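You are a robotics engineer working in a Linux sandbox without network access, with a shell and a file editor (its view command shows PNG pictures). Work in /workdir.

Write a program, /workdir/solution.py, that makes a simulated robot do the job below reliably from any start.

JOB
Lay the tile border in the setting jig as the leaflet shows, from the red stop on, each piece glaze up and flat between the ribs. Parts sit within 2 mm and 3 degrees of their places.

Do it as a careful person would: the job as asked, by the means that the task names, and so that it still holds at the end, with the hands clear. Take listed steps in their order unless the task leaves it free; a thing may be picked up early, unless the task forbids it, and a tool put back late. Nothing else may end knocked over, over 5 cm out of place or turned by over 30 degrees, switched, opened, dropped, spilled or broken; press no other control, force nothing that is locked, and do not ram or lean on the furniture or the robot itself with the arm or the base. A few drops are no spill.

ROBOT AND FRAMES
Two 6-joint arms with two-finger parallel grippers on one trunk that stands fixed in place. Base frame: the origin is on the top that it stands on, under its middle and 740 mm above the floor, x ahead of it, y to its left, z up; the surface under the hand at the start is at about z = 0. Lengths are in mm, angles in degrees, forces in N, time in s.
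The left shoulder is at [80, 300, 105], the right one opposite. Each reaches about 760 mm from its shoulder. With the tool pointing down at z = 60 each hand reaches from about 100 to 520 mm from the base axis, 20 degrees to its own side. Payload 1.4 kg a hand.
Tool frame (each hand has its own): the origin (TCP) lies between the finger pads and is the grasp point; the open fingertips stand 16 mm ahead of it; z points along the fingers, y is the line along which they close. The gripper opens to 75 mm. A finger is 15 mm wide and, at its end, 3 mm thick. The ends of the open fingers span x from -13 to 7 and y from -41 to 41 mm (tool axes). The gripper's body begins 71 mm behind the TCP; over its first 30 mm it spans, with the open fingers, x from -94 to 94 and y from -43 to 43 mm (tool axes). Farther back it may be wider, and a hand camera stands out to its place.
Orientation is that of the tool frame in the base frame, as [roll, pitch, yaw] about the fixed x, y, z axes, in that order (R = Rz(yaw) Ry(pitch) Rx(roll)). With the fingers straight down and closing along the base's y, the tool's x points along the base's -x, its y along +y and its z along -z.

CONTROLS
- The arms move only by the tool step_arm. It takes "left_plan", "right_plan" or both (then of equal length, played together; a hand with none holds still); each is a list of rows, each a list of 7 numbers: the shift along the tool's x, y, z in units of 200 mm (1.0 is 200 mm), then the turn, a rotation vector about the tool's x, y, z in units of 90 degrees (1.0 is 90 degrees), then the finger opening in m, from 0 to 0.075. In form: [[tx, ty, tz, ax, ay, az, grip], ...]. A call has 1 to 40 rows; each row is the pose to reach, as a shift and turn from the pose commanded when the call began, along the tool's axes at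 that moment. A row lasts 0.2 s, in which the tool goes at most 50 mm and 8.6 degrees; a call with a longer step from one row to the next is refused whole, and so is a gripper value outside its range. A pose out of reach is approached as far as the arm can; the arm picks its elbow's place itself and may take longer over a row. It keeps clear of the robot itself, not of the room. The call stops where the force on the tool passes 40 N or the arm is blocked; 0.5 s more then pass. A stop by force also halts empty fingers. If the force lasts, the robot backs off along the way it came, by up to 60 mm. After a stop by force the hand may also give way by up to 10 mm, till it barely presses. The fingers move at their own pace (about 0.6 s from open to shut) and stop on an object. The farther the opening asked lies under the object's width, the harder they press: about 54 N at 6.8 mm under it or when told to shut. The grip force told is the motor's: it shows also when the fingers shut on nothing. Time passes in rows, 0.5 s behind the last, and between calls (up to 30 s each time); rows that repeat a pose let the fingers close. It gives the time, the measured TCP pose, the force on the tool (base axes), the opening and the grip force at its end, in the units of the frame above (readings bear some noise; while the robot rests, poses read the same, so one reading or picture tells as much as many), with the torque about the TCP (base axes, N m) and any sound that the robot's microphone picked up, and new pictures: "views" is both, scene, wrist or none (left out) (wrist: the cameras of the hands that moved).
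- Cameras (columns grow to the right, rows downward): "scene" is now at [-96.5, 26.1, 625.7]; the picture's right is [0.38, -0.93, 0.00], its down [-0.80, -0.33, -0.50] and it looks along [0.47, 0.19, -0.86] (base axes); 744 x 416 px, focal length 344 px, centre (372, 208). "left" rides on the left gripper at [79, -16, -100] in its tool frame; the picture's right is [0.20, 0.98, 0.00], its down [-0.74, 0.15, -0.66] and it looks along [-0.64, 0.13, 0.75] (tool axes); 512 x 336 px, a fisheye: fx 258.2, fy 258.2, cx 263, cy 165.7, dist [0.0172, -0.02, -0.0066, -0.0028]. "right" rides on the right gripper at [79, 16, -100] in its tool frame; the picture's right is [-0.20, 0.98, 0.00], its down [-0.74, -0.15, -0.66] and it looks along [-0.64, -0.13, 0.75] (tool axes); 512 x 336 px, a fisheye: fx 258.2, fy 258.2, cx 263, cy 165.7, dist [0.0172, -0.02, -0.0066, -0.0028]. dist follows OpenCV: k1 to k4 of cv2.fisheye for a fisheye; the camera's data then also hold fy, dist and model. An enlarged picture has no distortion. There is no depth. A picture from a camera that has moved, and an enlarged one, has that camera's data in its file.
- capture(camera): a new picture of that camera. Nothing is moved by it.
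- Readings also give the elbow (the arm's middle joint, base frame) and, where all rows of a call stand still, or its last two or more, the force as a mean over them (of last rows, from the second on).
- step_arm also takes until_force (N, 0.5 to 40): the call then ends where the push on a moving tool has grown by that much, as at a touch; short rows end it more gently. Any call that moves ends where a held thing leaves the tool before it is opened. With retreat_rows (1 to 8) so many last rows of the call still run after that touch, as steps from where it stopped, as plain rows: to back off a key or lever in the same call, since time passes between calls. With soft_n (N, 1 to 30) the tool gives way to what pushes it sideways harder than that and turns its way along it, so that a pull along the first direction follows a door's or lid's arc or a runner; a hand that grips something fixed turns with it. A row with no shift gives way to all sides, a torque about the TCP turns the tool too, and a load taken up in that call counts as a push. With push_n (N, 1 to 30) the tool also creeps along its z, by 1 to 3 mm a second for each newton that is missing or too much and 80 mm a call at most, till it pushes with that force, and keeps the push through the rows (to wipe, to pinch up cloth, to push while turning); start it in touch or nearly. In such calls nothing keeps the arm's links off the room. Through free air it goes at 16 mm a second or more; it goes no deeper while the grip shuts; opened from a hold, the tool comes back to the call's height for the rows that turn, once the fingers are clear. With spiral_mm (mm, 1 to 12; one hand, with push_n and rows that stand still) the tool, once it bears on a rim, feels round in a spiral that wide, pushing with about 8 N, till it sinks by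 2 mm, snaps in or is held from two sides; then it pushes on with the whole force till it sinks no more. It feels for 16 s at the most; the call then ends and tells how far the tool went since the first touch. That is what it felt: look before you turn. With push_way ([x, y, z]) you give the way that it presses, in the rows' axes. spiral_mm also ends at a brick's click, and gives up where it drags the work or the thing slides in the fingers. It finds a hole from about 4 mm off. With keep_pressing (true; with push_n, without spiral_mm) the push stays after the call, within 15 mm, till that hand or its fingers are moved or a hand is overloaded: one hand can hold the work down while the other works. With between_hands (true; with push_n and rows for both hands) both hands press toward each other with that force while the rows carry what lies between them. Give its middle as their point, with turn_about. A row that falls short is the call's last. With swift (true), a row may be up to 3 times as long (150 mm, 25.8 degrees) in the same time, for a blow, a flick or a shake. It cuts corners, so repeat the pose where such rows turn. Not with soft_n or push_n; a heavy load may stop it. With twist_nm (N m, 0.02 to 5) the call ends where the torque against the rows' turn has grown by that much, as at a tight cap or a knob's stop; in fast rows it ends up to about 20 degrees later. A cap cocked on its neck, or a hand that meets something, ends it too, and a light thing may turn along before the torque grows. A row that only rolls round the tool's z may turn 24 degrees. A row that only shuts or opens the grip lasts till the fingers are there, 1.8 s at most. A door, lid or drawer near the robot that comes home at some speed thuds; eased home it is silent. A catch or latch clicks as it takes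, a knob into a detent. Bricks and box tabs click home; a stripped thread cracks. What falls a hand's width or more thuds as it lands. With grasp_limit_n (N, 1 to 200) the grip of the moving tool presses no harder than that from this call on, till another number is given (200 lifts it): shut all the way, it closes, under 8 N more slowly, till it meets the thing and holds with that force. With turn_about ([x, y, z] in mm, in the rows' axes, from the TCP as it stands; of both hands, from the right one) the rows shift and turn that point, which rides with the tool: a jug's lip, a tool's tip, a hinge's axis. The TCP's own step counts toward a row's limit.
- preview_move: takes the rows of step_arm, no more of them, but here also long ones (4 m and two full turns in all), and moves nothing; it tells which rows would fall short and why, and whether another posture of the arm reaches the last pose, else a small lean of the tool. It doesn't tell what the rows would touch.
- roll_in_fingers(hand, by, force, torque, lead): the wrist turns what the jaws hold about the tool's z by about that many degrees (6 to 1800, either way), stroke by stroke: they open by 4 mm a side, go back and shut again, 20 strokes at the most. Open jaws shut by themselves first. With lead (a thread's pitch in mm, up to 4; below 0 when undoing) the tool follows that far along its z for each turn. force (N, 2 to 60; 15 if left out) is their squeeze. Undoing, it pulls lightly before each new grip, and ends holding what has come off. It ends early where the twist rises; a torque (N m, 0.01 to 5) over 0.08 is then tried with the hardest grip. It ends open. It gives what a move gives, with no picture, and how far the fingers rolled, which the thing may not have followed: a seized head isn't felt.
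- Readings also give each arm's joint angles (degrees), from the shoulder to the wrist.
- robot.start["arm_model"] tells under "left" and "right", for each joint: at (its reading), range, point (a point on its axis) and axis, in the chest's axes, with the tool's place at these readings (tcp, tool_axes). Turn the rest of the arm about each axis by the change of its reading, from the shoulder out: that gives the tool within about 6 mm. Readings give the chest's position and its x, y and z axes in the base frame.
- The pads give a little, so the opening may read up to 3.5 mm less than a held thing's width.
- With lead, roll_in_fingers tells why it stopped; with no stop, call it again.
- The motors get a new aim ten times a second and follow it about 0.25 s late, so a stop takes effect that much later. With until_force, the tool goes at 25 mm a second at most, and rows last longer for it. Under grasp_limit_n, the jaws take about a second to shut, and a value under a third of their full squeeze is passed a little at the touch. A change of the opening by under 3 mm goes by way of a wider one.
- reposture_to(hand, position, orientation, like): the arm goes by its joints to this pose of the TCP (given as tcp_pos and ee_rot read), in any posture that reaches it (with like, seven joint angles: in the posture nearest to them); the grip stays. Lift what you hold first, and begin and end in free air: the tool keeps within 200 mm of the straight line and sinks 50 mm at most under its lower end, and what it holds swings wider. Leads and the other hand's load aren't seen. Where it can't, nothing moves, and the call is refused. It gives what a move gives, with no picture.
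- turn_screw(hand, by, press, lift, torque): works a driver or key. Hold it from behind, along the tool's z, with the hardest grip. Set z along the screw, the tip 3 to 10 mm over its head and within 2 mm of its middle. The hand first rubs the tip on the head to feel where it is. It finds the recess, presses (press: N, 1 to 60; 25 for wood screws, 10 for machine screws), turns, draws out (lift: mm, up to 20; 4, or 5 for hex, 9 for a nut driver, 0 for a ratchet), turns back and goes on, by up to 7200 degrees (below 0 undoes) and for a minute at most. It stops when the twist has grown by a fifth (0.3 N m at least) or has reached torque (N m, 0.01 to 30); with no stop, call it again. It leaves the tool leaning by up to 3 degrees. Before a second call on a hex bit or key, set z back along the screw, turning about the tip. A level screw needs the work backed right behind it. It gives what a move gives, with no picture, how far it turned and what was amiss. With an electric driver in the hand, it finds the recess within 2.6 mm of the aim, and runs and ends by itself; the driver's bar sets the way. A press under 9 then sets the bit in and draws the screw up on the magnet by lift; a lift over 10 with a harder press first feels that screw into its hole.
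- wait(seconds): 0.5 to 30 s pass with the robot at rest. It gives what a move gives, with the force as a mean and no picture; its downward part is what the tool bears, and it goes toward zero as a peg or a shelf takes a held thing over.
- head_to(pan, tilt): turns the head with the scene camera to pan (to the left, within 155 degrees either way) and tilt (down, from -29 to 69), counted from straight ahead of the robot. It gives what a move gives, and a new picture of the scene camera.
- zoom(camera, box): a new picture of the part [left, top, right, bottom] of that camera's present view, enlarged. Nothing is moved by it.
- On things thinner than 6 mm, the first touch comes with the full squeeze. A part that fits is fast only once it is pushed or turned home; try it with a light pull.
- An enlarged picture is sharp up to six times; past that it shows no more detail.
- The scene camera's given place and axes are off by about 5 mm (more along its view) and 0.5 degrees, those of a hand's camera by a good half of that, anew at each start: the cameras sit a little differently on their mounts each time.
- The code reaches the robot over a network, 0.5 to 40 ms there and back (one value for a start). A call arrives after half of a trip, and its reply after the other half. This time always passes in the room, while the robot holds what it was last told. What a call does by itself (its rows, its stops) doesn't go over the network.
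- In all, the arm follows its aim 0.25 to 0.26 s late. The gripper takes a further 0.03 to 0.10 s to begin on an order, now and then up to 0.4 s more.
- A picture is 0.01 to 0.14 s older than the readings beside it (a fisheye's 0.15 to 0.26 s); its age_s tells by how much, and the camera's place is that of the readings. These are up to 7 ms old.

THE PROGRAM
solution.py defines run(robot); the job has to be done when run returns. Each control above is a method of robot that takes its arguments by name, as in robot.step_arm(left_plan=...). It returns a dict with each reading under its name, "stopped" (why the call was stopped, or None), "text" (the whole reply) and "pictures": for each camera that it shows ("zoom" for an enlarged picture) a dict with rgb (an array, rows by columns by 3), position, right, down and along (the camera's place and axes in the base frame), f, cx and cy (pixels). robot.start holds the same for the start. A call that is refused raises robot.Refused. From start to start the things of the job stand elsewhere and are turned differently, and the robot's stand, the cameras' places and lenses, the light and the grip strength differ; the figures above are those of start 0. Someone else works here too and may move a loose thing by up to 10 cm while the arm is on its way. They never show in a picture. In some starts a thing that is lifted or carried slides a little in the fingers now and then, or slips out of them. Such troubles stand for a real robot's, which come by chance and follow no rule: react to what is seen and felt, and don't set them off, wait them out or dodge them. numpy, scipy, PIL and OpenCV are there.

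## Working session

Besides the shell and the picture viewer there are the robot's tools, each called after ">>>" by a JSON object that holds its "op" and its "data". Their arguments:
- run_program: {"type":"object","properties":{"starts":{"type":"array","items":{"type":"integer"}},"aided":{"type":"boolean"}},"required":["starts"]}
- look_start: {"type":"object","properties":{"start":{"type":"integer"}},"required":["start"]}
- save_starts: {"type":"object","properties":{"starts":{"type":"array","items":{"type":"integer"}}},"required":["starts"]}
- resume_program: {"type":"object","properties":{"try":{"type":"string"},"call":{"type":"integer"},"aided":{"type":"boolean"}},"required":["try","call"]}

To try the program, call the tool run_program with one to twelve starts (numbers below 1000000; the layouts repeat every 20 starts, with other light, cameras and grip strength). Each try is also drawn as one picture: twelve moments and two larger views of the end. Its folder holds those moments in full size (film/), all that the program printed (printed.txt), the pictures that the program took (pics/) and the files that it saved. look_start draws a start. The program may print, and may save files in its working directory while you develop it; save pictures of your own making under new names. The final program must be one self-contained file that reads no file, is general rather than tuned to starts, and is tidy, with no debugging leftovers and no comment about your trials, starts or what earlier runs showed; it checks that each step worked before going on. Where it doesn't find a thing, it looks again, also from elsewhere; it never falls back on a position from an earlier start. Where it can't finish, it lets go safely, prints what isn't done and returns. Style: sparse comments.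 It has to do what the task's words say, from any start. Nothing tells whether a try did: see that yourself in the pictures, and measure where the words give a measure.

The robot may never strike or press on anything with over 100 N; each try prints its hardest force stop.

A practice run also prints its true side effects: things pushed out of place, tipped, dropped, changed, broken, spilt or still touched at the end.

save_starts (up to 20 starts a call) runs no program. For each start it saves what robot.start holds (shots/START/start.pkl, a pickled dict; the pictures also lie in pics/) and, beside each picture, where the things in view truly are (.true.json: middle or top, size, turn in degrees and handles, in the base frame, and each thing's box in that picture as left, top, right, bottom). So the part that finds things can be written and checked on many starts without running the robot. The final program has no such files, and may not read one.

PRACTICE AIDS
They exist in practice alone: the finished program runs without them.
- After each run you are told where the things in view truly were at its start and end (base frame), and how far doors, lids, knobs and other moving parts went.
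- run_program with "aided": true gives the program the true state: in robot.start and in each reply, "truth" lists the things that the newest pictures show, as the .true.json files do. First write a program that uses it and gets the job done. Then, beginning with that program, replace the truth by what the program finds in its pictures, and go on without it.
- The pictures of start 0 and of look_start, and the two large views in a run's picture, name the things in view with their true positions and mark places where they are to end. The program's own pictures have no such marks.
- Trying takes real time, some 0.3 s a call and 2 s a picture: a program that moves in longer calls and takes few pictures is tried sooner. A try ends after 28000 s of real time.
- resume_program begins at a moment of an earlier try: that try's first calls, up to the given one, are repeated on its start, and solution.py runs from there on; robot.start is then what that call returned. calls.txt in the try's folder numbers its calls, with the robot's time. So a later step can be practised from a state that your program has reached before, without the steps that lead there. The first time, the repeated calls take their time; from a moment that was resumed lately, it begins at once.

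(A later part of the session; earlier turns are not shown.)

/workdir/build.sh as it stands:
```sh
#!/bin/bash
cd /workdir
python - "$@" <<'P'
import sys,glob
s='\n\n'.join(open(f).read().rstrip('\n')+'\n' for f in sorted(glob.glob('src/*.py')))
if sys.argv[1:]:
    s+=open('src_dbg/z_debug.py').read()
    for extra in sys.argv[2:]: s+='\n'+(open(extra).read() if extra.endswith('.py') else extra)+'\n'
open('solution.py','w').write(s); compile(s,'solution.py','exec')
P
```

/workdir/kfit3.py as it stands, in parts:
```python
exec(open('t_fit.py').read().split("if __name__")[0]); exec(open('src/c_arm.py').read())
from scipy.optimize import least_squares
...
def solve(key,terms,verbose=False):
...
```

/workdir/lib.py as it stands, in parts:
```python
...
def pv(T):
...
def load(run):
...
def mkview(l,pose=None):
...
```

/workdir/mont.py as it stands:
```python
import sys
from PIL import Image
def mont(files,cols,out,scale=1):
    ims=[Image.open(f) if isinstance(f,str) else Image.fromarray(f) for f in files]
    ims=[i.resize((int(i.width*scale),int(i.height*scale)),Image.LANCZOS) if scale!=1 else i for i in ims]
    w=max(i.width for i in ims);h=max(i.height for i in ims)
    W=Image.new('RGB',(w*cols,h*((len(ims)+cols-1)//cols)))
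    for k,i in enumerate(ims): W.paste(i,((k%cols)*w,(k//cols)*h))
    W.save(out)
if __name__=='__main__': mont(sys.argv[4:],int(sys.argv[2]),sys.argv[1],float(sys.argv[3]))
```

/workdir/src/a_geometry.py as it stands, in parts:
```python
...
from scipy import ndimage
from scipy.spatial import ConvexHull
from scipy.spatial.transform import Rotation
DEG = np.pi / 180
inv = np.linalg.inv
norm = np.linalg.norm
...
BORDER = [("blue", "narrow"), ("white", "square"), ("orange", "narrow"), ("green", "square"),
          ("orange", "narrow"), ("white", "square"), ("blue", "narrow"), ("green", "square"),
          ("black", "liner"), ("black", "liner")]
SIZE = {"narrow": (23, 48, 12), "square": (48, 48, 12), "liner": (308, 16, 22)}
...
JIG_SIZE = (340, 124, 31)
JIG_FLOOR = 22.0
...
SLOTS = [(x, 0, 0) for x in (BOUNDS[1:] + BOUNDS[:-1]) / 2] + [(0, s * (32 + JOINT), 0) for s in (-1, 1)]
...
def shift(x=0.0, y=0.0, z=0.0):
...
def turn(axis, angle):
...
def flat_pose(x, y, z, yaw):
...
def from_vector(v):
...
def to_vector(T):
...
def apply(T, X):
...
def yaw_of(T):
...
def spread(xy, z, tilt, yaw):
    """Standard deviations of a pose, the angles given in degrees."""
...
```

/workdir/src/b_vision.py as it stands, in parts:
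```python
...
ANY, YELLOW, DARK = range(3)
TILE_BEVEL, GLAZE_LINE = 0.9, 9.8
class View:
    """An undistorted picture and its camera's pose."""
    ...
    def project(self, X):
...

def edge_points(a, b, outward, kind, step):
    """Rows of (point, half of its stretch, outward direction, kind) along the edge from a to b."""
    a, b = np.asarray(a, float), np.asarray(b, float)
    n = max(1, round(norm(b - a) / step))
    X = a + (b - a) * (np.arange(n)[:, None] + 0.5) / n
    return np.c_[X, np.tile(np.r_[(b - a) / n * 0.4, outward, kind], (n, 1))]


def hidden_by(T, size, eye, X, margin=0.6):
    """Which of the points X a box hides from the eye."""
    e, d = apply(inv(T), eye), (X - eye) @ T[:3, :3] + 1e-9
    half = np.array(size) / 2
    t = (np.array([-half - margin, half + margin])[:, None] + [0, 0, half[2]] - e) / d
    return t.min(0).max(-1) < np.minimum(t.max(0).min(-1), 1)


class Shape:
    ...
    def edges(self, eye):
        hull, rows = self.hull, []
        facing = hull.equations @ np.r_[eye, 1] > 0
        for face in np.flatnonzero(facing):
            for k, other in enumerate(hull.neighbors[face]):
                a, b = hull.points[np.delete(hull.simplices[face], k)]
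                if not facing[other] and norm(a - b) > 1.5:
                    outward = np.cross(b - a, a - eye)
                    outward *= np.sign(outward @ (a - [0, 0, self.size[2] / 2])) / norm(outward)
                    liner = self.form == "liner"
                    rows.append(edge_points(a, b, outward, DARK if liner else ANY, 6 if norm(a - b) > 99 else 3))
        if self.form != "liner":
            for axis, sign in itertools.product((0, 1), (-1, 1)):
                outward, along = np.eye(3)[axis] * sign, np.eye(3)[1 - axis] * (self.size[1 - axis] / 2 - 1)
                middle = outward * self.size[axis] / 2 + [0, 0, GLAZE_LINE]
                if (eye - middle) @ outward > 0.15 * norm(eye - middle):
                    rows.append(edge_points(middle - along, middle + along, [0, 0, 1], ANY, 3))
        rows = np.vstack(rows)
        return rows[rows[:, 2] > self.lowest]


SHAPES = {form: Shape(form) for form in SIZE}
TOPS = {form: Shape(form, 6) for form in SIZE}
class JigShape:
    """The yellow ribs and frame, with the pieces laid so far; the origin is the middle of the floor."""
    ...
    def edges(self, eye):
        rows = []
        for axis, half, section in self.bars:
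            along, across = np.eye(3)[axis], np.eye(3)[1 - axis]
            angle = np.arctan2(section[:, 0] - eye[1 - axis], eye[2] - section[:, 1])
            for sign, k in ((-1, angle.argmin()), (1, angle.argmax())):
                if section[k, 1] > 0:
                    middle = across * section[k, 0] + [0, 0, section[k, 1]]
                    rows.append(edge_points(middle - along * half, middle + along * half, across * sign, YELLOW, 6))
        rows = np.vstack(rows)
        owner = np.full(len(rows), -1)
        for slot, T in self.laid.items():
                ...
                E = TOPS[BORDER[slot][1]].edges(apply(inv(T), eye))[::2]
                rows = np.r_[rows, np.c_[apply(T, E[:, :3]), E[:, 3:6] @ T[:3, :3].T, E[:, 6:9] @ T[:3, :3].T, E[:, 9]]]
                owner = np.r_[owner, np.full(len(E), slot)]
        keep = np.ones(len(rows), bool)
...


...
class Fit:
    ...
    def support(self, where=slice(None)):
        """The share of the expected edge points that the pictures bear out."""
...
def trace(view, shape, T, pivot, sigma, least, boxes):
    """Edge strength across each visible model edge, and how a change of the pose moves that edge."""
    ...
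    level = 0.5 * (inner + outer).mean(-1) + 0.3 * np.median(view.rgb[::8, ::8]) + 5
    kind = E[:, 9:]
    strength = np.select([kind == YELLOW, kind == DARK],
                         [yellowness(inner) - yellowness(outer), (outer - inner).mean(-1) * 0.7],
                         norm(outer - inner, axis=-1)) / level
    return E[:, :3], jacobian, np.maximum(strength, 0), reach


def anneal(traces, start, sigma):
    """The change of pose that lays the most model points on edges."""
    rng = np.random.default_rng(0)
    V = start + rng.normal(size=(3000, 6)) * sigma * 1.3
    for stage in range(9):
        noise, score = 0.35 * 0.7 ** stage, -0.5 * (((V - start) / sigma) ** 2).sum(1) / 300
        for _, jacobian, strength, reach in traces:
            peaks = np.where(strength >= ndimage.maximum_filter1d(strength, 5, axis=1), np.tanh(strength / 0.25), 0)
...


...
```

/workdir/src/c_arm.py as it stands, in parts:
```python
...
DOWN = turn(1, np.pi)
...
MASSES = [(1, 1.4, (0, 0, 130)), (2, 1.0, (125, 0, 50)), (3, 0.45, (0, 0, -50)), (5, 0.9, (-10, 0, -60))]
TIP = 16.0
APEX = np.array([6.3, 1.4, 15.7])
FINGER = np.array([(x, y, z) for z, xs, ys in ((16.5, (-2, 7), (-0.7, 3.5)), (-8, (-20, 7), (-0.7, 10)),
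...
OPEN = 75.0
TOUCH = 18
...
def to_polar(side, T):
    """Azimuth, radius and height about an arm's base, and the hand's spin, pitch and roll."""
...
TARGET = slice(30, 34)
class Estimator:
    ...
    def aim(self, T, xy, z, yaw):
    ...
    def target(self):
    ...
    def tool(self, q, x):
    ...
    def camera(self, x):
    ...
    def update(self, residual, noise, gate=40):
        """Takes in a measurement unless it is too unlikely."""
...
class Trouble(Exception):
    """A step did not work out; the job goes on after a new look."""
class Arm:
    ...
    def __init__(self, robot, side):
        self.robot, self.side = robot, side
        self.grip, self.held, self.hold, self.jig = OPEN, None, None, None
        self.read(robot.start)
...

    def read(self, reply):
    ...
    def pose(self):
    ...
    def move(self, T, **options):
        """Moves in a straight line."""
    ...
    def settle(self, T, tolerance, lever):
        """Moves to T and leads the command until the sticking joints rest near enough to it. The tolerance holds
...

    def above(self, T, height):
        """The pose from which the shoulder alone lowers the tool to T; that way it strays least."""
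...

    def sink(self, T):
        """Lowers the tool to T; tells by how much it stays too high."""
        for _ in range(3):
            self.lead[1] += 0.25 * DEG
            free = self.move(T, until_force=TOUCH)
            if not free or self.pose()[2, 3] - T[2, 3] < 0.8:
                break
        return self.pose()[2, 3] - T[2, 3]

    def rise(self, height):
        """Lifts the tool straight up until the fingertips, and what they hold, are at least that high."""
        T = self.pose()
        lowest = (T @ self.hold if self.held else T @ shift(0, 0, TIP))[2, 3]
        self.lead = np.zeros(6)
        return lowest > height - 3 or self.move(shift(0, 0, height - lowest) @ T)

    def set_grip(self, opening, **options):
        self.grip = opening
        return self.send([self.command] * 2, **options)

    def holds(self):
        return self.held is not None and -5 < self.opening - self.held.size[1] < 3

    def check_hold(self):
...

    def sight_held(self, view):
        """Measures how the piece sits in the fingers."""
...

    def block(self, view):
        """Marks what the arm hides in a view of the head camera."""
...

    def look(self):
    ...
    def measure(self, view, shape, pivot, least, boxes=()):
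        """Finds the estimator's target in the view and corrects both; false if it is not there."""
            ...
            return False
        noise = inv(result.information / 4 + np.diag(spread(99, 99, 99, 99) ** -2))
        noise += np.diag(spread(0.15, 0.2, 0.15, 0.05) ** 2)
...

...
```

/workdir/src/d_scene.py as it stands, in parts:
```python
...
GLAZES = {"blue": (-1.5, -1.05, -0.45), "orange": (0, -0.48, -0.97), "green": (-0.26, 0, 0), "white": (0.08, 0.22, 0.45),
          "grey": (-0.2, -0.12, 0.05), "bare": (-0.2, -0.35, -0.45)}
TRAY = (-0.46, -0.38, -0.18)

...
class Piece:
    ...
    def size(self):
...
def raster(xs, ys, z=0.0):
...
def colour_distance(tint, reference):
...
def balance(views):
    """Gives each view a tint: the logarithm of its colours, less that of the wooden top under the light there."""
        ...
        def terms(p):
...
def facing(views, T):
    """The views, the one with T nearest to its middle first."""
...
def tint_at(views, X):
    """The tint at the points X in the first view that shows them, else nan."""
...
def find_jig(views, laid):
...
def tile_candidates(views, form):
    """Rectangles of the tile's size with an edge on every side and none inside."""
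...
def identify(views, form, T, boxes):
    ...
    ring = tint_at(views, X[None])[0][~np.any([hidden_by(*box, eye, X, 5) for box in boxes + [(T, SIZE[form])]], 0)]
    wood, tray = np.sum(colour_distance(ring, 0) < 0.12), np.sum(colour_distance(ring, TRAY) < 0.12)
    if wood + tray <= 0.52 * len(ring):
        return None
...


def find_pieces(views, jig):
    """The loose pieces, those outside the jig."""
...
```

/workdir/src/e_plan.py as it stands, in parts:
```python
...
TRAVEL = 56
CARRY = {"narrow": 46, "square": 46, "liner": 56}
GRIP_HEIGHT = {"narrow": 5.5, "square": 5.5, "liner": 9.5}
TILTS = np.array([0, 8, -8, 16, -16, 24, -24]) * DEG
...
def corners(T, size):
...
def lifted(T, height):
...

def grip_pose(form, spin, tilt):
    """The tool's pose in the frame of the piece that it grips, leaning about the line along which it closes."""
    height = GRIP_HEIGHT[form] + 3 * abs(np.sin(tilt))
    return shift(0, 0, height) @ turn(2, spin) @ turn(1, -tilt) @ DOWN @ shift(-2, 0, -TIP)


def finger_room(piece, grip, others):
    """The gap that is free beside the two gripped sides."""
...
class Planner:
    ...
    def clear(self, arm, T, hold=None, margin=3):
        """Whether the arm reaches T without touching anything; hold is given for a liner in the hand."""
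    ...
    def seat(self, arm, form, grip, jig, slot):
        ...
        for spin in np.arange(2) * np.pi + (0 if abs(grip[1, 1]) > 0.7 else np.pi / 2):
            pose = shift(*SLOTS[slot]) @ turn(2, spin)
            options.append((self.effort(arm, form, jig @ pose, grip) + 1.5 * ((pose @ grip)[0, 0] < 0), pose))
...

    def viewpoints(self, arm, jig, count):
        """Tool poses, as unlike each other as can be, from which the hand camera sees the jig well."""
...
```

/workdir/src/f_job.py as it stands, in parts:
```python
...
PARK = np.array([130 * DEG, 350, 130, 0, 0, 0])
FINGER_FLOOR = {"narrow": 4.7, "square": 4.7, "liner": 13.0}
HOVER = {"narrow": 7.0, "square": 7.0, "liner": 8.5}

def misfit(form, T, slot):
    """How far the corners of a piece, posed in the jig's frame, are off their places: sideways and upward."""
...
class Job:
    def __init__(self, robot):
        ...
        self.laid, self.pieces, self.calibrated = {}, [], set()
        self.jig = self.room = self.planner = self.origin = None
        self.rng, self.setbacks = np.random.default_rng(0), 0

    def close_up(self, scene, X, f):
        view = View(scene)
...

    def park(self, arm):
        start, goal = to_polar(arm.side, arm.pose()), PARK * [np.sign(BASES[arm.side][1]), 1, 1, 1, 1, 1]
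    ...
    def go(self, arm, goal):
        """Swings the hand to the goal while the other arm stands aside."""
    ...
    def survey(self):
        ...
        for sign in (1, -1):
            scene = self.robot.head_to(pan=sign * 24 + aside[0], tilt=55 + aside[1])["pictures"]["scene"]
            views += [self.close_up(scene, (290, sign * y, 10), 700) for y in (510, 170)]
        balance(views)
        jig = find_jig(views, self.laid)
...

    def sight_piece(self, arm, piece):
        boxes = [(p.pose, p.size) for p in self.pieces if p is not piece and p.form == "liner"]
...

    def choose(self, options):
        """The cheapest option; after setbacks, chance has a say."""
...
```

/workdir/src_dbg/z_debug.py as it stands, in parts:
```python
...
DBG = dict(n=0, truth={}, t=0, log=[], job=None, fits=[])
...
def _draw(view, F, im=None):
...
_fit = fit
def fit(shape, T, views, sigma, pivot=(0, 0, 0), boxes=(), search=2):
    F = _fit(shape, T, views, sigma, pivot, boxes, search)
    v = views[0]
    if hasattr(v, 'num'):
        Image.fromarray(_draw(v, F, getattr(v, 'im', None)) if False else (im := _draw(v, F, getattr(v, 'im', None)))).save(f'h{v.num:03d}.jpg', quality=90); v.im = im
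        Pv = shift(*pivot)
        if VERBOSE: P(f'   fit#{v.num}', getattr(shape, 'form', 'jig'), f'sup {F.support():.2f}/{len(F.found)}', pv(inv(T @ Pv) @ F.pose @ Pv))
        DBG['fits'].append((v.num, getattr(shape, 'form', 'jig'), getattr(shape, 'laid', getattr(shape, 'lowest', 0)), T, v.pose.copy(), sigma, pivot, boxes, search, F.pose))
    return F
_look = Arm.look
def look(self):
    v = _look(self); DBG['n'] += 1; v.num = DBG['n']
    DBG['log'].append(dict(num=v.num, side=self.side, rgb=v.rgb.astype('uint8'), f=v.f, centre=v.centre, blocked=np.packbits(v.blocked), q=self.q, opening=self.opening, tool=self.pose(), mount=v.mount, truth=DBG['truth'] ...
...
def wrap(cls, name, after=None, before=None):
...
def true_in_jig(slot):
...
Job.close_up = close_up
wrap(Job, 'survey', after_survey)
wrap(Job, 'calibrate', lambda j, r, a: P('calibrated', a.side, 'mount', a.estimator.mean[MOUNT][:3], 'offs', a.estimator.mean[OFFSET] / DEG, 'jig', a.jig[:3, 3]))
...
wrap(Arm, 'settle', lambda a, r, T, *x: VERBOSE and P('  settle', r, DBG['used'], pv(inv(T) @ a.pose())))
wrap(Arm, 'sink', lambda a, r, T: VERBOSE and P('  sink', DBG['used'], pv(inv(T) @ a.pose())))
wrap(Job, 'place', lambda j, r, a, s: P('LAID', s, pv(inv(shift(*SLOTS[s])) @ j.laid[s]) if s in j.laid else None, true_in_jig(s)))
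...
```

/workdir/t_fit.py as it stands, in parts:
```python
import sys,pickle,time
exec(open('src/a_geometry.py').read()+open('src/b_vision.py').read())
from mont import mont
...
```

```bash
cd /workdir && python - <<'E'
exec(open('lib.py').read())
import json
G=[]
for s in range(20):
    tr={}
    for f in glob.glob(f'shots/{s}/pics/*.true.json'):
        for t in json.load(open(f))['things']: tr[(t['name'],tuple(t['centre']))]=t
    tr=list(tr.values()); trays=[t for t in tr if 'tray' in t['name']]
    P=[Piece(n.split()[0],'liner' if 'liner' in n else n.split()[1],flat_pose(*t['centre'][:2],t['foot_top_z'][0],t['yaw']*DEG)) for t in tr if (n:=t['name']).endswith(('tile','liner'))]
    o=[]
    for p in P:
        t=min(trays,key=lambda t:norm(p.pose[:2,3]-t['centre'][:2])); T=flat_pose(*t['centre'][:2],0,t['yaw']*DEG)
        r=[]
        for sp in (0,np.pi/2)[:1+(p.form=='square')]:
            X=apply(inv(T)@p.pose@turn(2,sp),[(x,y*p.size[1]/2,0) for x in(-7,7) for y in(-1,1)])
            r.append(((np.array(t['size'][:2])/2-abs(X[:,:2])).min(),finger_room(p,turn(2,sp),P)))
        o.append(p.form[0]+'/'.join('%d,%d'%x for x in r))
    print(s,[t['size'] for t in trays] if s<3 else '',*o)
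L,F,S=load('016_start9'); V=[mkview(s) for s in S]; mont([s['rgb'] for s in S],2,'v/m.png',1)
balance(V); J=find_jig(V,{})
for sc,f,T in tile_candidates(V,'square')[:6]+tile_candidates(V,'narrow')[:7]:
    a,b,h=SIZE[f]; vs=facing(V,T); X=apply(T,raster(np.arange(-a/2-22,a/2+22,3),np.arange(-b/2-22,b/2+22,3))).reshape(-1,3)
    ring=tint_at(vs,X[None])[0][~hidden_by(T,SIZE[f],vs[0].pose[:3,3],X,5)]
    print(round(sc,2),f,T[:2,3],np.median(ring,0),np.mean(colour_distance(ring,0)<.12),np.mean(colour_distance(ring,TRAY)<.12))
E
```

```text
0 [[240.0, 320.0, 13.0], [240.0, 320.0, 13.0]] n46,33 s66,33/59,35 n35,21 s41,39/43,42 n40,46 s35,29/32,41 n45,21 s62,44/45,29 l99,38 l45,38 n35,28
1 [[240.0, 320.0, 13.0], [240.0, 320.0, 13.0]] n40,45 s66,45/50,46 n36,22 s40,45/50,55 n37,37 s14,28/16,27 n46,22 s62,45/45,46 l99,38 l45,38 n36,19 s40,46/51,39
2 [[240.0, 320.0, 13.0], [240.0, 320.0, 13.0]] n40,25 s66,26/50,17 n21,28 s35,35/38,34 n21,54 s35,30/33,41 n46,27 s67,26/69,26 l99,38 l45,38 n36,28 s40,46/50,58
3  n41,49 s66,45/50,55 n36,21 s40,45/50,55 n40,24 s35,30/33,41 n46,21 s28,35/28,32 l99,38 l45,38 n35,28 s39,46/50,58
4  n40,46 s65,45/50,46 n35,21 s40,45/50,55 n41,46 s39,23/50,20 n45,21 s62,46/46,46 l99,38 l45,38 n36,20
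5  n40,46 s29,50/46,39 n35,21 s40,55/50,63 n31,58 s35,29/33,41 n46,21 s62,46/45,58 l100,41 l-84,162 s40,38/50,51 n36,28
6  n41,37 s30,29/27,30 n33,19 s40,22/50,34 n37,42 s34,30/34,40 n45,19 s40,49/56,37 l99,38 l45,38 s40,56/49,55 n36,28
7  n31,54 s42,37/51,32 n16,25 s40,27/49,41 n40,46 s35,29/33,41 n47,26 s62,46/45,48 l100,41 l-83,164 n35,28
8  n40,46 s60,33/71,40 n16,52 s40,37/49,52 n40,46 s35,29/33,41 n26,21 s62,41/45,29 l100,38 l45,38 n35,21 s40,45/50,54
9  n39,46 s44,25/33,34 n35,21 s40,60/49,63 n32,47 s35,29/33,41 n46,21 s62,46/45,58 l100,38 l46,38 n36,28 s40,26/50,34
10  n40,53 s44,40/29,54 n14,30 s39,50/50,64 n40,25 s35,30/33,41 n46,27 s19,35/25,34 l99,38 l45,38 n35,28 s41,41/50,52
11  n40,46 s37,37/34,37 n35,21 s40,29/50,43 n40,46 s35,29/33,41 n46,21 s63,46/46,54 l100,38 l45,38 n35,28 s40,48/50,60
12  n40,53 s36,48/44,42 n34,23 s40,40/50,56 n41,21 s36,29/32,41 n59,23 s47,31/50,27 l99,34 l-53,136 n36,27 s40,39/51,49
13  n40,46 s66,45/50,46 n35,21 s40,45/50,55 n40,46 s35,29/33,41 n46,21 s62,46/45,46 l100,38 l45,38 n36,28
14  n41,54 s66,45/50,55 n35,27 s40,45/51,55 n40,23 s35,30/33,41 n29,22 s20,35/21,28 l99,37 l46,37 n35,21 s41,46/50,58
15  n32,55 s57,27/52,29 n35,21 s40,19/49,34 n41,46 s38,25/44,21 n46,21 s63,46/46,35 l99,40 l5,77 n36,25 s40,55/50,63
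16  n41,31 s34,63/30,63 n35,21 s25,64/26,62 n40,48 s35,29/33,41 n46,21 s46,34/37,42 l100,38 l45,38 n36,28
17  n40,46 s87,38/71,26 n35,16 s40,39/50,51 n40,47 s35,29/33,41 n14,16 s62,37/45,26 l100,41 l-50,132 s40,52/50,63 n36,28
18  n36,39 s66,45/50,45 n35,21 s39,45/50,40 n46,30 s35,29/33,41 n45,21 s62,57/46,45 l100,38 l46,38 n35,28 s41,45/49,30
19  n41,51 s65,32/50,19 n36,21 s40,45/50,55 n43,19 s34,29/33,41 n45,21 s65,27/65,26 l100,41 l-108,186 s40,46/49,40 n36,28
0.93 square [271.01 -46.81] [-0.48 -0.37 -0.13] 0.0 1.0
0.9 square [390.66 612.93] [-0.66 -0.48 -0.18] 0.0 0.0
0.83 square [466.9  596.29] [-0.67 -0.49 -0.19] 0.0 0.01092896174863388
0.82 square [368.82 502.86] [-0.65 -0.47 -0.16] 0.0 0.0
0.8 square [288.84 144.01] [-0.09  0.07  0.27] 0.02982107355864811 0.0019880715705765406
0.75 square [360.29 179.16] [-0.18 -0.03  0.2 ] 0.006211180124223602 0.051759834368530024
0.92 narrow [337.01 -46.81] [-0.49 -0.36 -0.12] 0.0 0.9830508474576272
0.83 narrow [270.07 -58.58] [-0.49 -0.37 -0.13] 0.0 0.738359201773836
0.8 narrow [254.93 126.75] [-0.23 -0.71 -0.75] 0.02650602409638554 0.0
0.8 narrow [324.07 160.34] [-0.11  0.05  0.28] 0.02891566265060241 0.016867469879518072
0.76 narrow [401.85 -45.96] [-0.5  -0.37 -0.11] 0.0 0.8878504672897196
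0.76 narrow [466.99 479.14] [-0.64 -0.47 -0.17] 0.0 0.012531328320802004
0.72 narrow [470.26 -43.82] [-0.52 -0.39 -0.12] 0.0 0.8714953271028038
```

View /workdir/v/m.png

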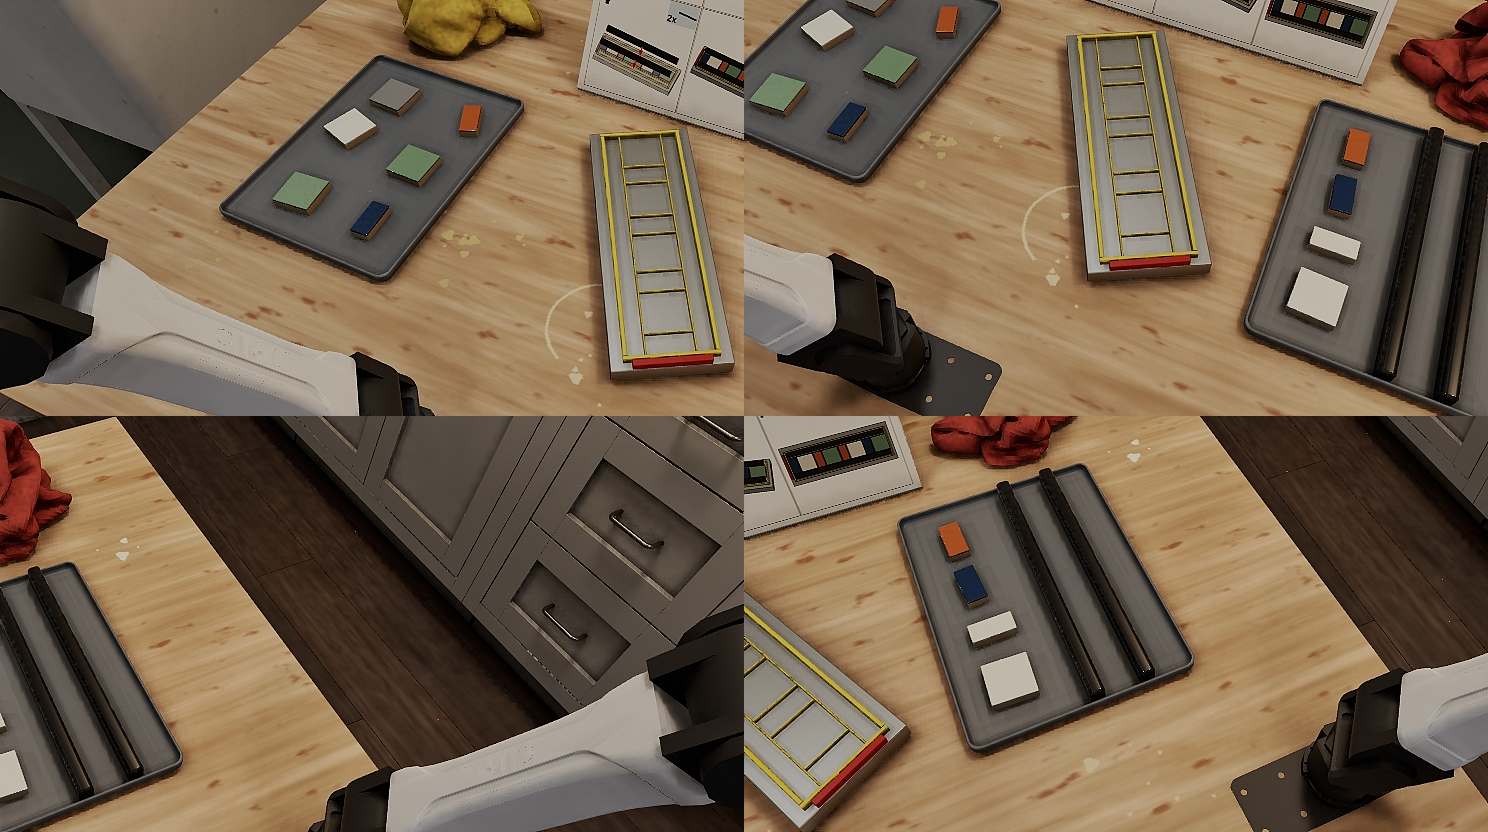

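```bash
cd /workdir && python - <<'E'
def sub(f,*pairs):
    s=open(f).read()
    for a,b in zip(pairs[::2],pairs[1::2]):
        assert s.count(a)==1,(f,a,s.count(a)); s=s.replace(a,b)
    open(f,'w').write(s)
open('sub.py','w').write('''def sub(f,*pairs):
    f='/workdir/'+f; s=open(f).read()
    for a,b in zip(pairs[::2],pairs[1::2]):
        assert s.count(a)==1,(f,a,s.count(a)); s=s.replace(a,b)
    open(f,'w').write(s)
def between(f,a,b,new):
    f='/workdir/'+f; s=open(f).read(); assert s.count(a)==1,(a,s.count(a)); i=s.index(a); j=s.index(b,i+1) if b else len(s)
    open(f,'w').write(s[:i]+new+s[j:])
''')
exec(open('sub.py').read())
between('src/b_vision.py','def edge_points','def hidden_by','''def edge_points(a, b, outward, kind, step, slack, glazed=False):
    """Rows of (point, half of its stretch, outward direction, kind, slack, glazed, label) along the edge from a to b.
    The whole edge may show a slack's width off its place; a glazed outline may also shrink, as its rim mirrors."""
    a, b = np.asarray(a, float), np.asarray(b, float)
    n = max(1, round(norm(b - a) / step))
    X = a + (b - a) * (np.arange(n)[:, None] + 0.5) / n
    return np.c_[X, np.tile(np.r_[(b - a) / n * 0.4, outward, kind, slack, glazed, hash((*a, *b))], (n, 1))]


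''')
sub('src/b_vision.py','''rows.append(edge_points(a, b, outward, DARK if liner else ANY, 6 if norm(a - b) > 99 else 3))''',
'''rows.append(edge_points(a, b, outward, DARK if liner else ANY, 6 if norm(a - b) > 99 else 2.5, 0.12,
                                            liner or min(a[2], b[2]) > GLAZE_LINE))''',
'[0, 0, 1], ANY, 3))','[0, 0, 1], ANY, 2.5, 0.35))',
'across * sign, YELLOW, 6))','across * sign, YELLOW, 6, 0.06))',
'''                rows = np.r_[rows, np.c_[apply(T, E[:, :3]), E[:, 3:6] @ T[:3, :3].T, E[:, 6:9] @ T[:3, :3].T, E[:, 9]]]
''','''                turned = [E[:, k:k + 3] @ T[:3, :3].T for k in (3, 6)]
                rows = np.r_[rows, np.c_[apply(T, E[:, :3]), *turned, E[:, 9:] * [1, 0, 1, 1] + [0, 0.4, 0, 1e9 * slot]]]
''',
'    kind = E[:, 9:]\n','    kind = E[:, 9:10]\n',
'''    return E[:, :3], jacobian, np.maximum(strength, 0), reach
''','''    scale = view.f / norm(X - eye, axis=1, keepdims=True)
    bias = np.c_[0.5 * E[:, 11:12] * scale, (E[:, 12:] == np.unique(E[:, 12])) * np.hypot(E[:, 10:11] * scale, 0.1)]
    return E[:, :3], jacobian, np.maximum(strength, 0), reach, bias
''',
'for _, jacobian, strength, reach in traces:','for _, jacobian, strength, reach, _ in traces:')
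between('src/b_vision.py','def fit(shape',None,'''def polish(traces, away, sigma):
    """A robust least-squares step of the pose, whose prior lies a step of -away from it, to the nearest edges."""
    points, jacobian, strength = (np.concatenate([t[k] for t in traces]) for k in range(3))
    jacobian = np.c_[jacobian, np.concatenate([t[4][:, 0] for t in traces]), block_diag(*[t[4][:, 1:] for t in traces])]
    offsets, rows = np.arange(-4, 4.1, 0.5), np.arange(len(points))
    k = (strength * np.exp(-offsets ** 2 / 10))[:, 1:-1].argmax(1) + 1
    for _ in range(2):
        k = np.clip(k + np.argmax([strength[rows, k + d] for d in (-1, 0, 1)], 0) - 1, 1, len(offsets) - 2)
    a, b, c = (strength[rows, k + d] for d in (-1, 0, 1))
    offset = offsets[k] + 0.25 * np.clip((c - a) / np.maximum(2 * b - a - c, 1e-6), -1, 1)
    biases = np.ones(jacobian.shape[1] - 6)
    prior, away, step, seen = np.r_[sigma ** -2, biases], np.r_[away, 0 * biases], np.zeros(jacobian.shape[1]), b > 0.07
    for scale in (2.0, 1.4, 1.0, 0.7, 0.7):
        weight = 2 * seen * np.minimum(b / 0.2, 1) / (1 + ((offset - jacobian @ step) / scale) ** 2) ** 2
        H = jacobian.T @ (jacobian * weight[:, None])
        step = np.linalg.solve(H + np.diag(prior), jacobian.T @ (weight * offset) - prior * away)
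    information = H[:6, :6] - H[:6, 6:] @ np.linalg.solve(H[6:, 6:] + np.diag(biases), H[6:, :6])
    return step[:6], Fit(None, information, points, seen & (abs(offset - jacobian @ step) < 0.8))


def fit(shape, T, views, sigma, pivot=(0, 0, 0), boxes=(), search=2):
    """Refines the pose T, which is known to within sigma about the pivot, so that the shape matches the views."""
    pivot, prior = shift(*pivot), T
    result = Fit(T, np.zeros((6, 6)), np.zeros((0, 3)), np.zeros(0, bool))
    for stage in range(search + 3):
        width = sigma * 0.5 ** stage if stage < search else 0
        traces = [t for view in views if (t := trace(view, shape, T, pivot, width, 4, boxes))]
        if not traces:
            break
        if stage < search:
            step = anneal(traces, width)
        else:
            step, result = polish(traces, to_vector(inv(prior @ pivot) @ T @ pivot), sigma)
        T = result.pose = T @ pivot @ from_vector(step) @ inv(pivot)
    return result
''')
sub('src/b_vision.py','def anneal(traces, start, sigma):','def anneal(traces, sigma):','V = start + rng','V = rng','(((V - start) / sigma) ** 2)','((V / sigma) ** 2)')
sub('src/a_geometry.py','from scipy.spatial import ConvexHull','from scipy.linalg import block_diag\nfrom scipy.spatial import ConvexHull')
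sub('src/d_scene.py','''    wood, tray = np.sum(colour_distance(ring, 0) < 0.12), np.sum(colour_distance(ring, TRAY) < 0.12)
''','''    wood, tray = colour_distance(ring, 0), colour_distance(ring, TRAY)
    wood, tray = np.sum(wood < np.minimum(tray, 0.16)), np.sum(tray < np.minimum(wood, 0.22))
''','TRAY = (-0.46, -0.38, -0.18)','TRAY = (-0.52, -0.41, -0.18)')
sub('src/c_arm.py','TIP = 16.0\n','TIP = 16.4\nTIP_CORNERS = np.array([(-1, 0, TIP), (6, 0, TIP)])\n',
'result.information / 4 +','result.information / 2 +',
'self.grip, self.held, self.hold, self.jig = OPEN, None, None, None','self.grip, self.held, self.hold, self.first_hold, self.jig = OPEN, None, None, None, None')
between('src/c_arm.py','    def above(self','    def rise(self','''    def sink(self, T):
        """Lowers the tool to T; tells by how much it stays too high."""
        for beyond in (0.7, 2, 3.5):
            if not self.move(shift(0, 0, -beyond) @ T, until_force=TOUCH) or self.pose()[2, 3] - T[2, 3] < 0.8:
                break
        return self.pose()[2, 3] - T[2, 3]

    def touch(self, T):
        """Lowers the fingertips to about T, till they rest on something; tells by how much they stay too high."""
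        self.lead = np.zeros(6)
        for beyond in (6.5, 9, 12):
            if not self.move(shift(0, 0, -beyond) @ T, until_force=TOUCH) or self.pose()[2, 3] - T[2, 3] + beyond > 5:
                break
        return self.pose()[2, 3] - T[2, 3]

    def note_touch(self):
        """Takes in that the fingertips rest on the surface under the estimator's target."""
        def residual(x):
            return apply(self.estimator.tool(self.q, x), TIP_CORNERS)[:, 2].min(keepdims=True) - x[TARGET][2]
        return self.estimator.update(residual, np.eye(1) * 0.2 ** 2, gate=12)

''')
between('src/c_arm.py','    def sight_held(self','    def block(self','''    def sight_held(self, views):
        """Measures how the piece sits in the fingers: as it was gripped, unless the views show that it has slid."""
        liner, order = self.held.form == "liner", [0, 1, 2, 3, 4, 5] if abs(self.hold[1, 0]) < 0.7 else [1, 0, 2, 4, 3, 5]
        firm = np.array([2.5 if liner else 0.7, 0.5, 0.5, 0.6 * DEG, 0.7 * DEG, 0.6 * DEG])
        stayed, slid = (fit(SHAPES[self.held.form], self.pose() @ self.first_hold, views, sigma[order], search=search)
                        for sigma, search in ((firm, 1), (firm * [3, 1, 4, 2, 7, 2], 2)))
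        best = slid if slid.support() > stayed.support() + 0.1 else stayed
        if best.support() < 0.6:
            raise Trouble(f"the {self.held} cannot be made out in the fingers")
        self.hold = inv(self.pose()) @ best.pose
        if best is slid:
            self.first_hold = self.hold

''')
sub('src/e_plan.py','GRIP_HEIGHT = {"narrow": 5.5, "square": 5.5, "liner": 9.5}','GRIP_HEIGHT = {"narrow": 4.0, "square": 4.0, "liner": 9.5}',
'''    height = GRIP_HEIGHT[form] + 3 * abs(np.sin(tilt))
    return shift(0, 0, height) @ turn(2, spin) @ turn(1, -tilt) @ DOWN @ shift(-2, 0, -TIP)
''','''    grip = turn(2, spin) @ turn(1, -tilt) @ DOWN @ shift(*-TIP_CORNERS.mean(0))
    return shift(0, 0, GRIP_HEIGHT[form] - tip_height(grip)) @ grip
''','def grip_pose(','''def tip_height(T):
    return apply(T, TIP_CORNERS)[:, 2].min()


def grip_pose(''',
'''    def viewpoints(self''','''    def side_view(self, arm, pose, seen_from):
        """A tool pose over a piece, from which the camera sees it from another side than it did before."""
        for tilt, spin in itertools.product(TILTS, np.array([90, -90, 120, -120, 60, -60, 40, -40]) * DEG):
            T = flat_pose(*pose[:2, 3], TRAVEL, yaw_of(seen_from @ DOWN) + spin) @ grip_pose("square", 0, tilt)
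            if self.clear(arm, T) and abs(to_polar(arm.side, T)[3] - to_polar(arm.side, seen_from)[3]) < np.pi:
                return T
        raise Trouble("the piece cannot be seen from the side")

    def viewpoints(self''')
between('src/f_job.py','FINGER_FLOOR','def misfit','''FINGER_FLOOR = {"narrow": 5.5, "square": 5.5, "liner": 13.0}


''')
between('src/f_job.py','    def close_up(','    def park(','''    def close_up(self, scene, middle, half):
        """An enlarged part of the head camera's view, given by its middle and half its size in pixels."""
        size = np.array(scene.rgb.shape[1::-1])
        middle = np.clip(middle, half, size - half)
        box = np.clip(np.r_[middle - half, middle + half], 0, np.tile(size, 2))
        return View(self.robot.zoom(camera="scene", box=box.tolist())["pictures"]["zoom"])

    def turn_head(self, pan, tilt=55):
        self.scene = View(self.robot.head_to(pan=float(pan), tilt=float(tilt))["pictures"]["scene"])

    def face_jig(self):
        self.turn_head(np.clip(np.arctan2(self.jig[1, 3], self.jig[0, 3]) / DEG, -24, 24))

    def view_jig(self):
        pixels = self.scene.project(corners(self.jig, np.add(JIG_SIZE, 30)))
        return self.close_up(self.scene, (pixels.min(0) + pixels.max(0)) / 2, np.ptp(pixels, axis=0) / 2)

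''')
sub('src/f_job.py','''            scene = self.robot.head_to(pan=sign * 24 + aside[0], tilt=55 + aside[1])["pictures"]["scene"]
            views += [self.close_up(scene, (290, sign * y, 10), 700) for y in (510, 170)]
''','''            self.turn_head(sign * 24 + aside[0], 55 + aside[1])
            half = np.array(self.scene.rgb.shape[1::-1]) / 2 * self.scene.f / 700
            views += [self.close_up(self.scene, self.scene.project((290, sign * y, 10)), half) for y in (510, 170)]
''','self.jig = self.room = self.planner = self.origin = None','self.jig = self.room = self.planner = self.origin = self.scene = None')
between('src/f_job.py','    def sight_piece(','    def choose(','''    def sight_piece(self, arm, piece, touching=False):
        view = arm.look()
        if touching and not arm.note_touch():
            raise Trouble(f"the fingers met something beside the {piece}")
        if not arm.measure(view, SHAPES[piece.form], (0, 0, 0), 0.55):
            raise Trouble(f"the {piece} is not where it was")
        return arm.estimator.target()

    def pick(self, arm, piece, grip):
        """Takes a loose piece. The fingertips first feel for the surface beside it, since one picture gives no depth."""
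        arm.grip = OPEN
        self.go(arm, lifted(piece.pose, TRAVEL - GRIP_HEIGHT[piece.form]) @ grip)
        arm.estimator.aim(piece.pose, 7, 2, 3)
        floor = shift(0, 0, -GRIP_HEIGHT[piece.form]) @ self.sight_piece(arm, piece) @ grip
        arm.grip = piece.size[1] + 8
        if not arm.settle(shift(0, 0, piece.size[2] + 6) @ floor, 1.2, 20) or arm.touch(floor) > 7:
            raise Trouble(f"the fingers met something beside the {piece}")
        self.origin = self.sight_piece(arm, piece, touching=True)
        self.grasp(arm, piece, self.origin, grip)
        self.pieces.remove(piece)

    def grasp(self, arm, piece, pose, grip):
        if not arm.settle(shift(0, 0, 0.7) @ pose @ grip, 0.8, 40):
            raise Trouble(f"the fingers met something beside the {piece}")
        slip = to_vector(inv(arm.pose()) @ pose @ grip) * [1, 0, 1, 0, 1, 0]
        arm.held, arm.hold = piece, from_vector(slip) @ inv(grip)
        arm.first_hold = arm.hold
        arm.set_grip(0, grasp_limit_n=45)
        arm.check_hold()

    def release(self, arm, height):
        """Opens the fingers a little and draws them up to that height."""
        opening, arm.held = arm.held.size[1] + 7, None
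        arm.set_grip(opening)
        arm.rise(height)
        arm.grip = OPEN

    def put_down(self, arm, pose):
        piece = arm.held
        arm.rise(CARRY[piece.form])
        self.go(arm, lifted(pose, CARRY[piece.form]) @ inv(arm.hold))
        arm.check_hold()
        arm.sight_held([arm.look()])
        goal = pose @ inv(arm.hold)
        if arm.settle(shift(0, 0, 14) @ goal, 1.5, piece.size[0] / 2):
            arm.sink(goal)
        arm.check_hold()
        piece.pose = flat_pose(*(arm.pose() @ arm.hold)[:2, 3], pose[2, 3], yaw_of(arm.pose() @ arm.hold))
        self.release(arm, TRAVEL)
        self.pieces.append(piece)

    def sight_jig(self, arm, slot, view, hiding):
        """Measures the jig near the slot; hiding is the box of the piece that is not yet laid."""
        guesses = [(self.jig, 8, 2)] if arm.jig is None else [(arm.jig, 1.5, 0.5), (arm.jig, 8, 2)]
        for jig, xy, yaw in guesses:
            arm.estimator.aim(jig, xy, 0.5, yaw)
            if arm.measure(view, JigShape(self.laid), SLOTS[slot], 0.6, [hiding]):
                arm.jig = arm.estimator.target()
                return
        raise Trouble("the jig is not where it was")

    def overview(self, arm, hiding):
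        """The head camera's view of the jig, posed in the arm's terms."""
        view = self.view_jig()
        arm.block(view)
        result = fit(JigShape(self.laid), self.jig, [view], spread(4, 2, 0.4, 1.5),
                     boxes=[(self.jig @ inv(arm.jig) @ hiding[0], hiding[1])])
        view.pose = arm.jig @ inv(result.pose) @ view.pose
        return [view] if result.support() > 0.6 else []

    def inspect(self, arm, slot):
        """Measures the jig and the held piece together; a liner's ends show only to the head camera."""
        arm.check_hold()
        views = [arm.look()]
        arm.sight_held(views)
        hiding = arm.pose() @ arm.hold @ shift(0, 0, -1), np.add(arm.held.size, 2)
        self.sight_jig(arm, slot, views[0], hiding)
        if arm.held.form == "liner":
            views += self.overview(arm, (arm.pose() @ arm.hold @ shift(0, 0, -1), hiding[1]))
        arm.sight_held(views)
        return inv(arm.jig) @ arm.pose() @ arm.hold

    def insert(self, arm, slot, seat):
        """Brings the held piece down between the ribs; true if it got there and may be let go."""
        def goal(height):
            return arm.jig @ shift(0, 0, height) @ seat @ inv(arm.hold)

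        lever = arm.held.size[0] / 2 + 10
        if not arm.settle(goal(15), 1.0, lever):
            return False
        self.inspect(arm, slot)
        if not (arm.settle(goal(15), 1.0, lever) and arm.settle(goal(8), 0.4, lever)):
            return False
        return arm.sink(goal(max(1.0, FINGER_FLOOR[arm.held.form] - tip_height(inv(arm.hold))))) < 2

    def examine(self, arm, slot, form, pose):
        """Measures a piece that was let go at about that pose in the jig's frame, from two sides."""
        views = []
        for _ in range(2):
            if views:
                arm.rise(TRAVEL)
                self.go(arm, self.planner.side_view(arm, arm.jig @ pose, arm.pose()))
            views.append(arm.look())
            self.sight_jig(arm, slot, views[-1], (arm.jig @ pose, np.add(SIZE[form], 4)))
            views[-1].pose = inv(arm.jig) @ views[-1].pose
        sigma = np.array([2, 1.2, 2, 4 * DEG, 0.8 * DEG, 0.4 * DEG]) if form == "liner" else spread(1.5, 1.5, 5, 2)
        result = fit(TOPS[form], pose, views, sigma, boxes=[(T, SIZE[BORDER[k][1]]) for k, T in self.laid.items()])
        if result.support() < 0.6:
            raise Trouble(f"the {form} is not in its place")
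        return result.pose

    def place(self, arm, slot):
        piece = arm.held
        arm.rise(CARRY[piece.form])
        arm.check_hold()
        cost, seat = self.planner.seat(arm, piece.form, inv(arm.hold), self.jig, slot)
        if cost == np.inf:
            raise Trouble("the slot is out of reach")
        if piece.form == "liner":
            self.face_jig()
        self.go(arm, lifted((self.jig if arm.jig is None else arm.jig) @ seat, CARRY[piece.form]) @ inv(arm.hold))
        self.inspect(arm, slot)
        for attempt in range(8):
            if not self.insert(arm, slot, seat):
                continue
            grip = inv(arm.hold)
            self.release(arm, JIG_FLOOR + piece.size[2] + 8)
            arm.set_grip(OPEN)
            pose = self.examine(arm, slot, piece.form, seat)
            aside, up = misfit(piece.form, pose, slot)
            if aside < 1.8 and up < 2:
                self.laid[slot] = flat_pose(*pose[:2, 3], 0, yaw_of(pose))
                return
            self.regrasp(arm, piece, arm.jig @ pose, grip)
        raise Trouble(f"the {piece} does not go into its place")

    def regrasp(self, arm, piece, pose, grip):
        """Takes up a piece that sits on a rib."""
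        arm.grip = piece.size[1] + 8
        self.go(arm, lifted(pose, TRAVEL) @ grip)
        level = flat_pose(*pose[:3, 3], yaw_of(pose)) @ grip
        level = shift(0, 0, max(0, JIG_FLOOR + FINGER_FLOOR[piece.form] + 0.5 - tip_height(level))) @ level
        arm.settle(shift(0, 0, piece.size[2] + 2) @ level, 1.2, 20)
        lean = to_vector(inv(level) @ pose @ grip) * [0, 0, 0, 0, 1, 0]
        pose = flat_pose(*pose[:3, 3], yaw_of(pose)) @ from_vector(np.r_[0, 0, 0, grip[:3, :3] @ lean[3:]])
        self.grasp(arm, piece, pose, inv(pose) @ level)

''')
sub('src/e_plan.py',"pose = shift(*SLOTS[slot]) @ turn(2, spin)","pose = shift(*np.multiply(SLOTS[slot], (0.998, 0.99, 1))) @ turn(2, spin)")
sub('src_dbg/z_debug.py',"wrap(Arm, 'sink'","""wrap(Arm, 'touch', lambda a, r, T: P('  touch %.1f' % r, DBG['used']))
wrap(Job, 'examine', lambda j, r, a, s, f, p: P('  EXAMINE', pv(inv(shift(*SLOTS[s]) @ turn(2, np.round(yaw_of(r) / (np.pi / 2)) * np.pi / 2)) @ r), np.array(misfit(f, r, s)), true_in_jig(s)))
wrap(Arm, 'sink'""",
"""    v = views[0]
    if hasattr(v, 'num'):
        Image.fromarray(_draw(v, F, getattr(v, 'im', None)) if False else (im := _draw(v, F, getattr(v, 'im', None)))).save(f'h{v.num:03d}.jpg', quality=90); v.im = im
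""","""    v = views[0]
    if hasattr(v, 'num'):
        for w in views:
            w.ims = getattr(w, 'ims', {}); w.ims[getattr(shape, 'form', 'jig')] = (w.project(apply(F.pose, F.points)) if len(F.points) else [], F.found)
            im = np.clip(w.rgb, 0, 255).astype('uint8'); im[w.blocked > 0, 2] |= 64
            for U, found in w.ims.values():
                for u, ok in zip(U, found):
                    if abs(u).max() < 3000: cv2.circle(im, tuple(((u - .5) * 16).astype(int)), 14, (0, 255, 255) if ok else (255, 0, 0), -1, cv2.LINE_AA, 4)
            Image.fromarray(im).save(f'h{w.num:03d}.jpg', quality=90)
""","T, v.pose.copy(), sigma, pivot, boxes, search, F.pose))","T, [(w.num, w.pose.copy()) for w in views], sigma, pivot, boxes, search, F.pose))",
"wrap(Job, 'survey'","""_vj = Job.view_jig
def view_jig(self):
    v = _vj(self); DBG['n'] += 1; v.num = DBG['n']; DBG['scene'][-1].update(num=v.num, blocked=v.blocked); return v
Job.view_jig = view_jig
wrap(Job, 'survey'""")
E
cat > t_scene.py <<'E'
exec(open('/workdir/lib.py').read())
from sdata import surveys
C={}
for k,(tr,P) in surveys().items():
    if sys.argv[1:] and not any(a in k for a in sys.argv[1:]): continue
    t=time.time(); V=[View(p) if 'position' in p else mkview(p) for p in P]; balance(V); J=find_jig(V,{}); t1=time.time()-t
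    jig=[x for x in tr if 'jig' in x['name']][0]
    if J is None: print(k,'NO JIG'); continue
    ps=find_pieces(V,J); out=[]; seen=set(); errs=[]
    T=[x for x in tr if x['name'].endswith('tile') or 'liner' in x['name']]
    for p in ps:
        i=min(range(len(T)),key=lambda i:norm(p.pose[:2,3]-T[i]['centre'][:2])); x=T[i]; d=p.pose[:2,3]-x['centre'][:2]
        if norm(d)<22 and p.form in x['name']:
            seen.add(i); errs.append(d); dy=(yaw_of(p.pose)/DEG-x['yaw']+45)%90-45
            if p.form!='liner':
                a,b,h=p.size; sh=np.linspace(-.35,.35,7); C.setdefault(x['name'].split()[0],[]).append(np.median(tint_at(facing(V,p.pose),apply(p.pose,raster(sh*a,sh*b,h))),(0,1)))
            if p.colour not in x['name'] or p.pose[2,3]!=x['foot_top_z'][0] or abs(dy)>4: out.append(f'{x["name"]}:{p} z{p.pose[2,3]} dyaw {dy:.0f}')
        else: out.append(f'extra {p} {p.pose[:3,3].round()}')
    out+=[f'MISSED {T[i]["name"]} {T[i]["centre"]}' for i in range(len(T)) if i not in seen]
    print(k,'%.0fs'%(time.time()-t),'jig err',J[:2,3]-jig['centre'][:2],'%.1f'%((yaw_of(J)/DEG-jig['yaw']+180)%360-180),len(ps),'maxerr',np.abs(errs).max(0),'|',' | '.join(out),flush=True)
for n,v in C.items(): print(n,len(v),np.median(v,0),np.min(v,0),np.max(v,0),'margin %.2f'%min(min(colour_distance(x,g) for m,g in GLAZES.items() if m!=n)-colour_distance(x,GLAZES[n]) for x in v))
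E
cat >> sdata.py <<'E'
_s=surveys
def surveys():
    D=_s(); seen=set()
    for f in sorted(glob.glob('runs/*/log.pkl')):
        k=f.split('/')[1]; s=k.split('start')[1]
        if s in seen: continue
        S=pickle.load(open(f,'rb'))[2]
        if not S or len(S)<4 or not S[0]['truth']: continue
        seen.add(s); tr={}
        for v in S[:4]:
            for t in v['truth']: tr[(t['name'],tuple(t['centre']))]=t
        D[k]=(list(tr.values()),S[:4])
    return D
E
./build.sh dbg && python t_scene.py
```

```text
010_start10 14s jig err [-5.84 -3.38] 0.0 12 maxerr [11.57  7.81] | 
010_start12 13s jig err [3.67 2.88] -0.3 12 maxerr [6.38 6.02] | 
010_start13 14s jig err [ 0.67 -0.19] -0.1 11 maxerr [1.68 1.32] | extra grey square [373. 601.   4.] | MISSED green square tile [181.0, 598.0, 10.0]
010_start16 11s jig err [-1.64 -6.34] -0.4 11 maxerr [6.59 9.09] | extra grey square [423. 582.   4.] | MISSED green square tile [216.0, 616.0, 10.0]
010_start19 12s jig err [-9.95 -6.81] -0.2 12 maxerr [12.46 12.71] | 
010_start2 13s jig err [ 5.02 -0.53] 0.9 12 maxerr [6.59 5.73] | 
010_start6 13s jig err [-2.05 -0.25] 0.2 11 maxerr [3.63 2.94] | MISSED black pencil liner [372.0, -611.0, 15.0]
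011_start3 14s jig err [-1.13  2.6 ] 0.0 12 maxerr [2.49 2.81] | extra blue narrow [324. 530.   4.] | MISSED blue narrow tile [271.0, 496.0, 10.0]
011_start4 14s jig err [-2.8  -1.47] 0.9 12 maxerr [6.86 3.18] | extra grey square [377. 624.   4.]
015_start0 14s jig err [-3.44  2.38] 0.4 12 maxerr [4.84 5.11] | extra white narrow [236. -54.   4.] | extra grey square [362. 631.   4.]
016_start6 14s jig err [-1.87 -0.39] 0.3 12 maxerr [3.49 4.27] | extra white narrow [ 324. -491.    4.] | extra grey square [443. 125.   4.]
016_start9 13s jig err [-3.44 -0.62] 0.6 12 maxerr [6.06 2.97] | extra white narrow [337. -48.   4.] | extra grey square [466. 597.   4.]
white 33 [0.05 0.22 0.47] [0.01 0.17 0.38] [0.14 0.32 0.62] margin 0.13
green 22 [-0.26 -0.    0.04] [-0.43 -0.06 -0.04] [-0.22  0.07  0.17] margin 0.05
grey 6 [-0.21 -0.12  0.07] [-0.23 -0.14  0.04] [-0.19 -0.11  0.1 ] margin 0.12
blue 23 [-1.46 -1.04 -0.41] [-1.89 -1.26 -0.5 ] [-1.09 -0.8  -0.27] margin 0.29
orange 24 [-0.03 -0.48 -0.94] [-0.04 -0.58 -1.05] [-0.01 -0.43 -0.84] margin 0.29Traceback (most recent call last):
  File "<stdin>", line 142, in <module>
  File "<string>", line 7, in between
AssertionError: ('FINGER_FLOOR', 2)
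```

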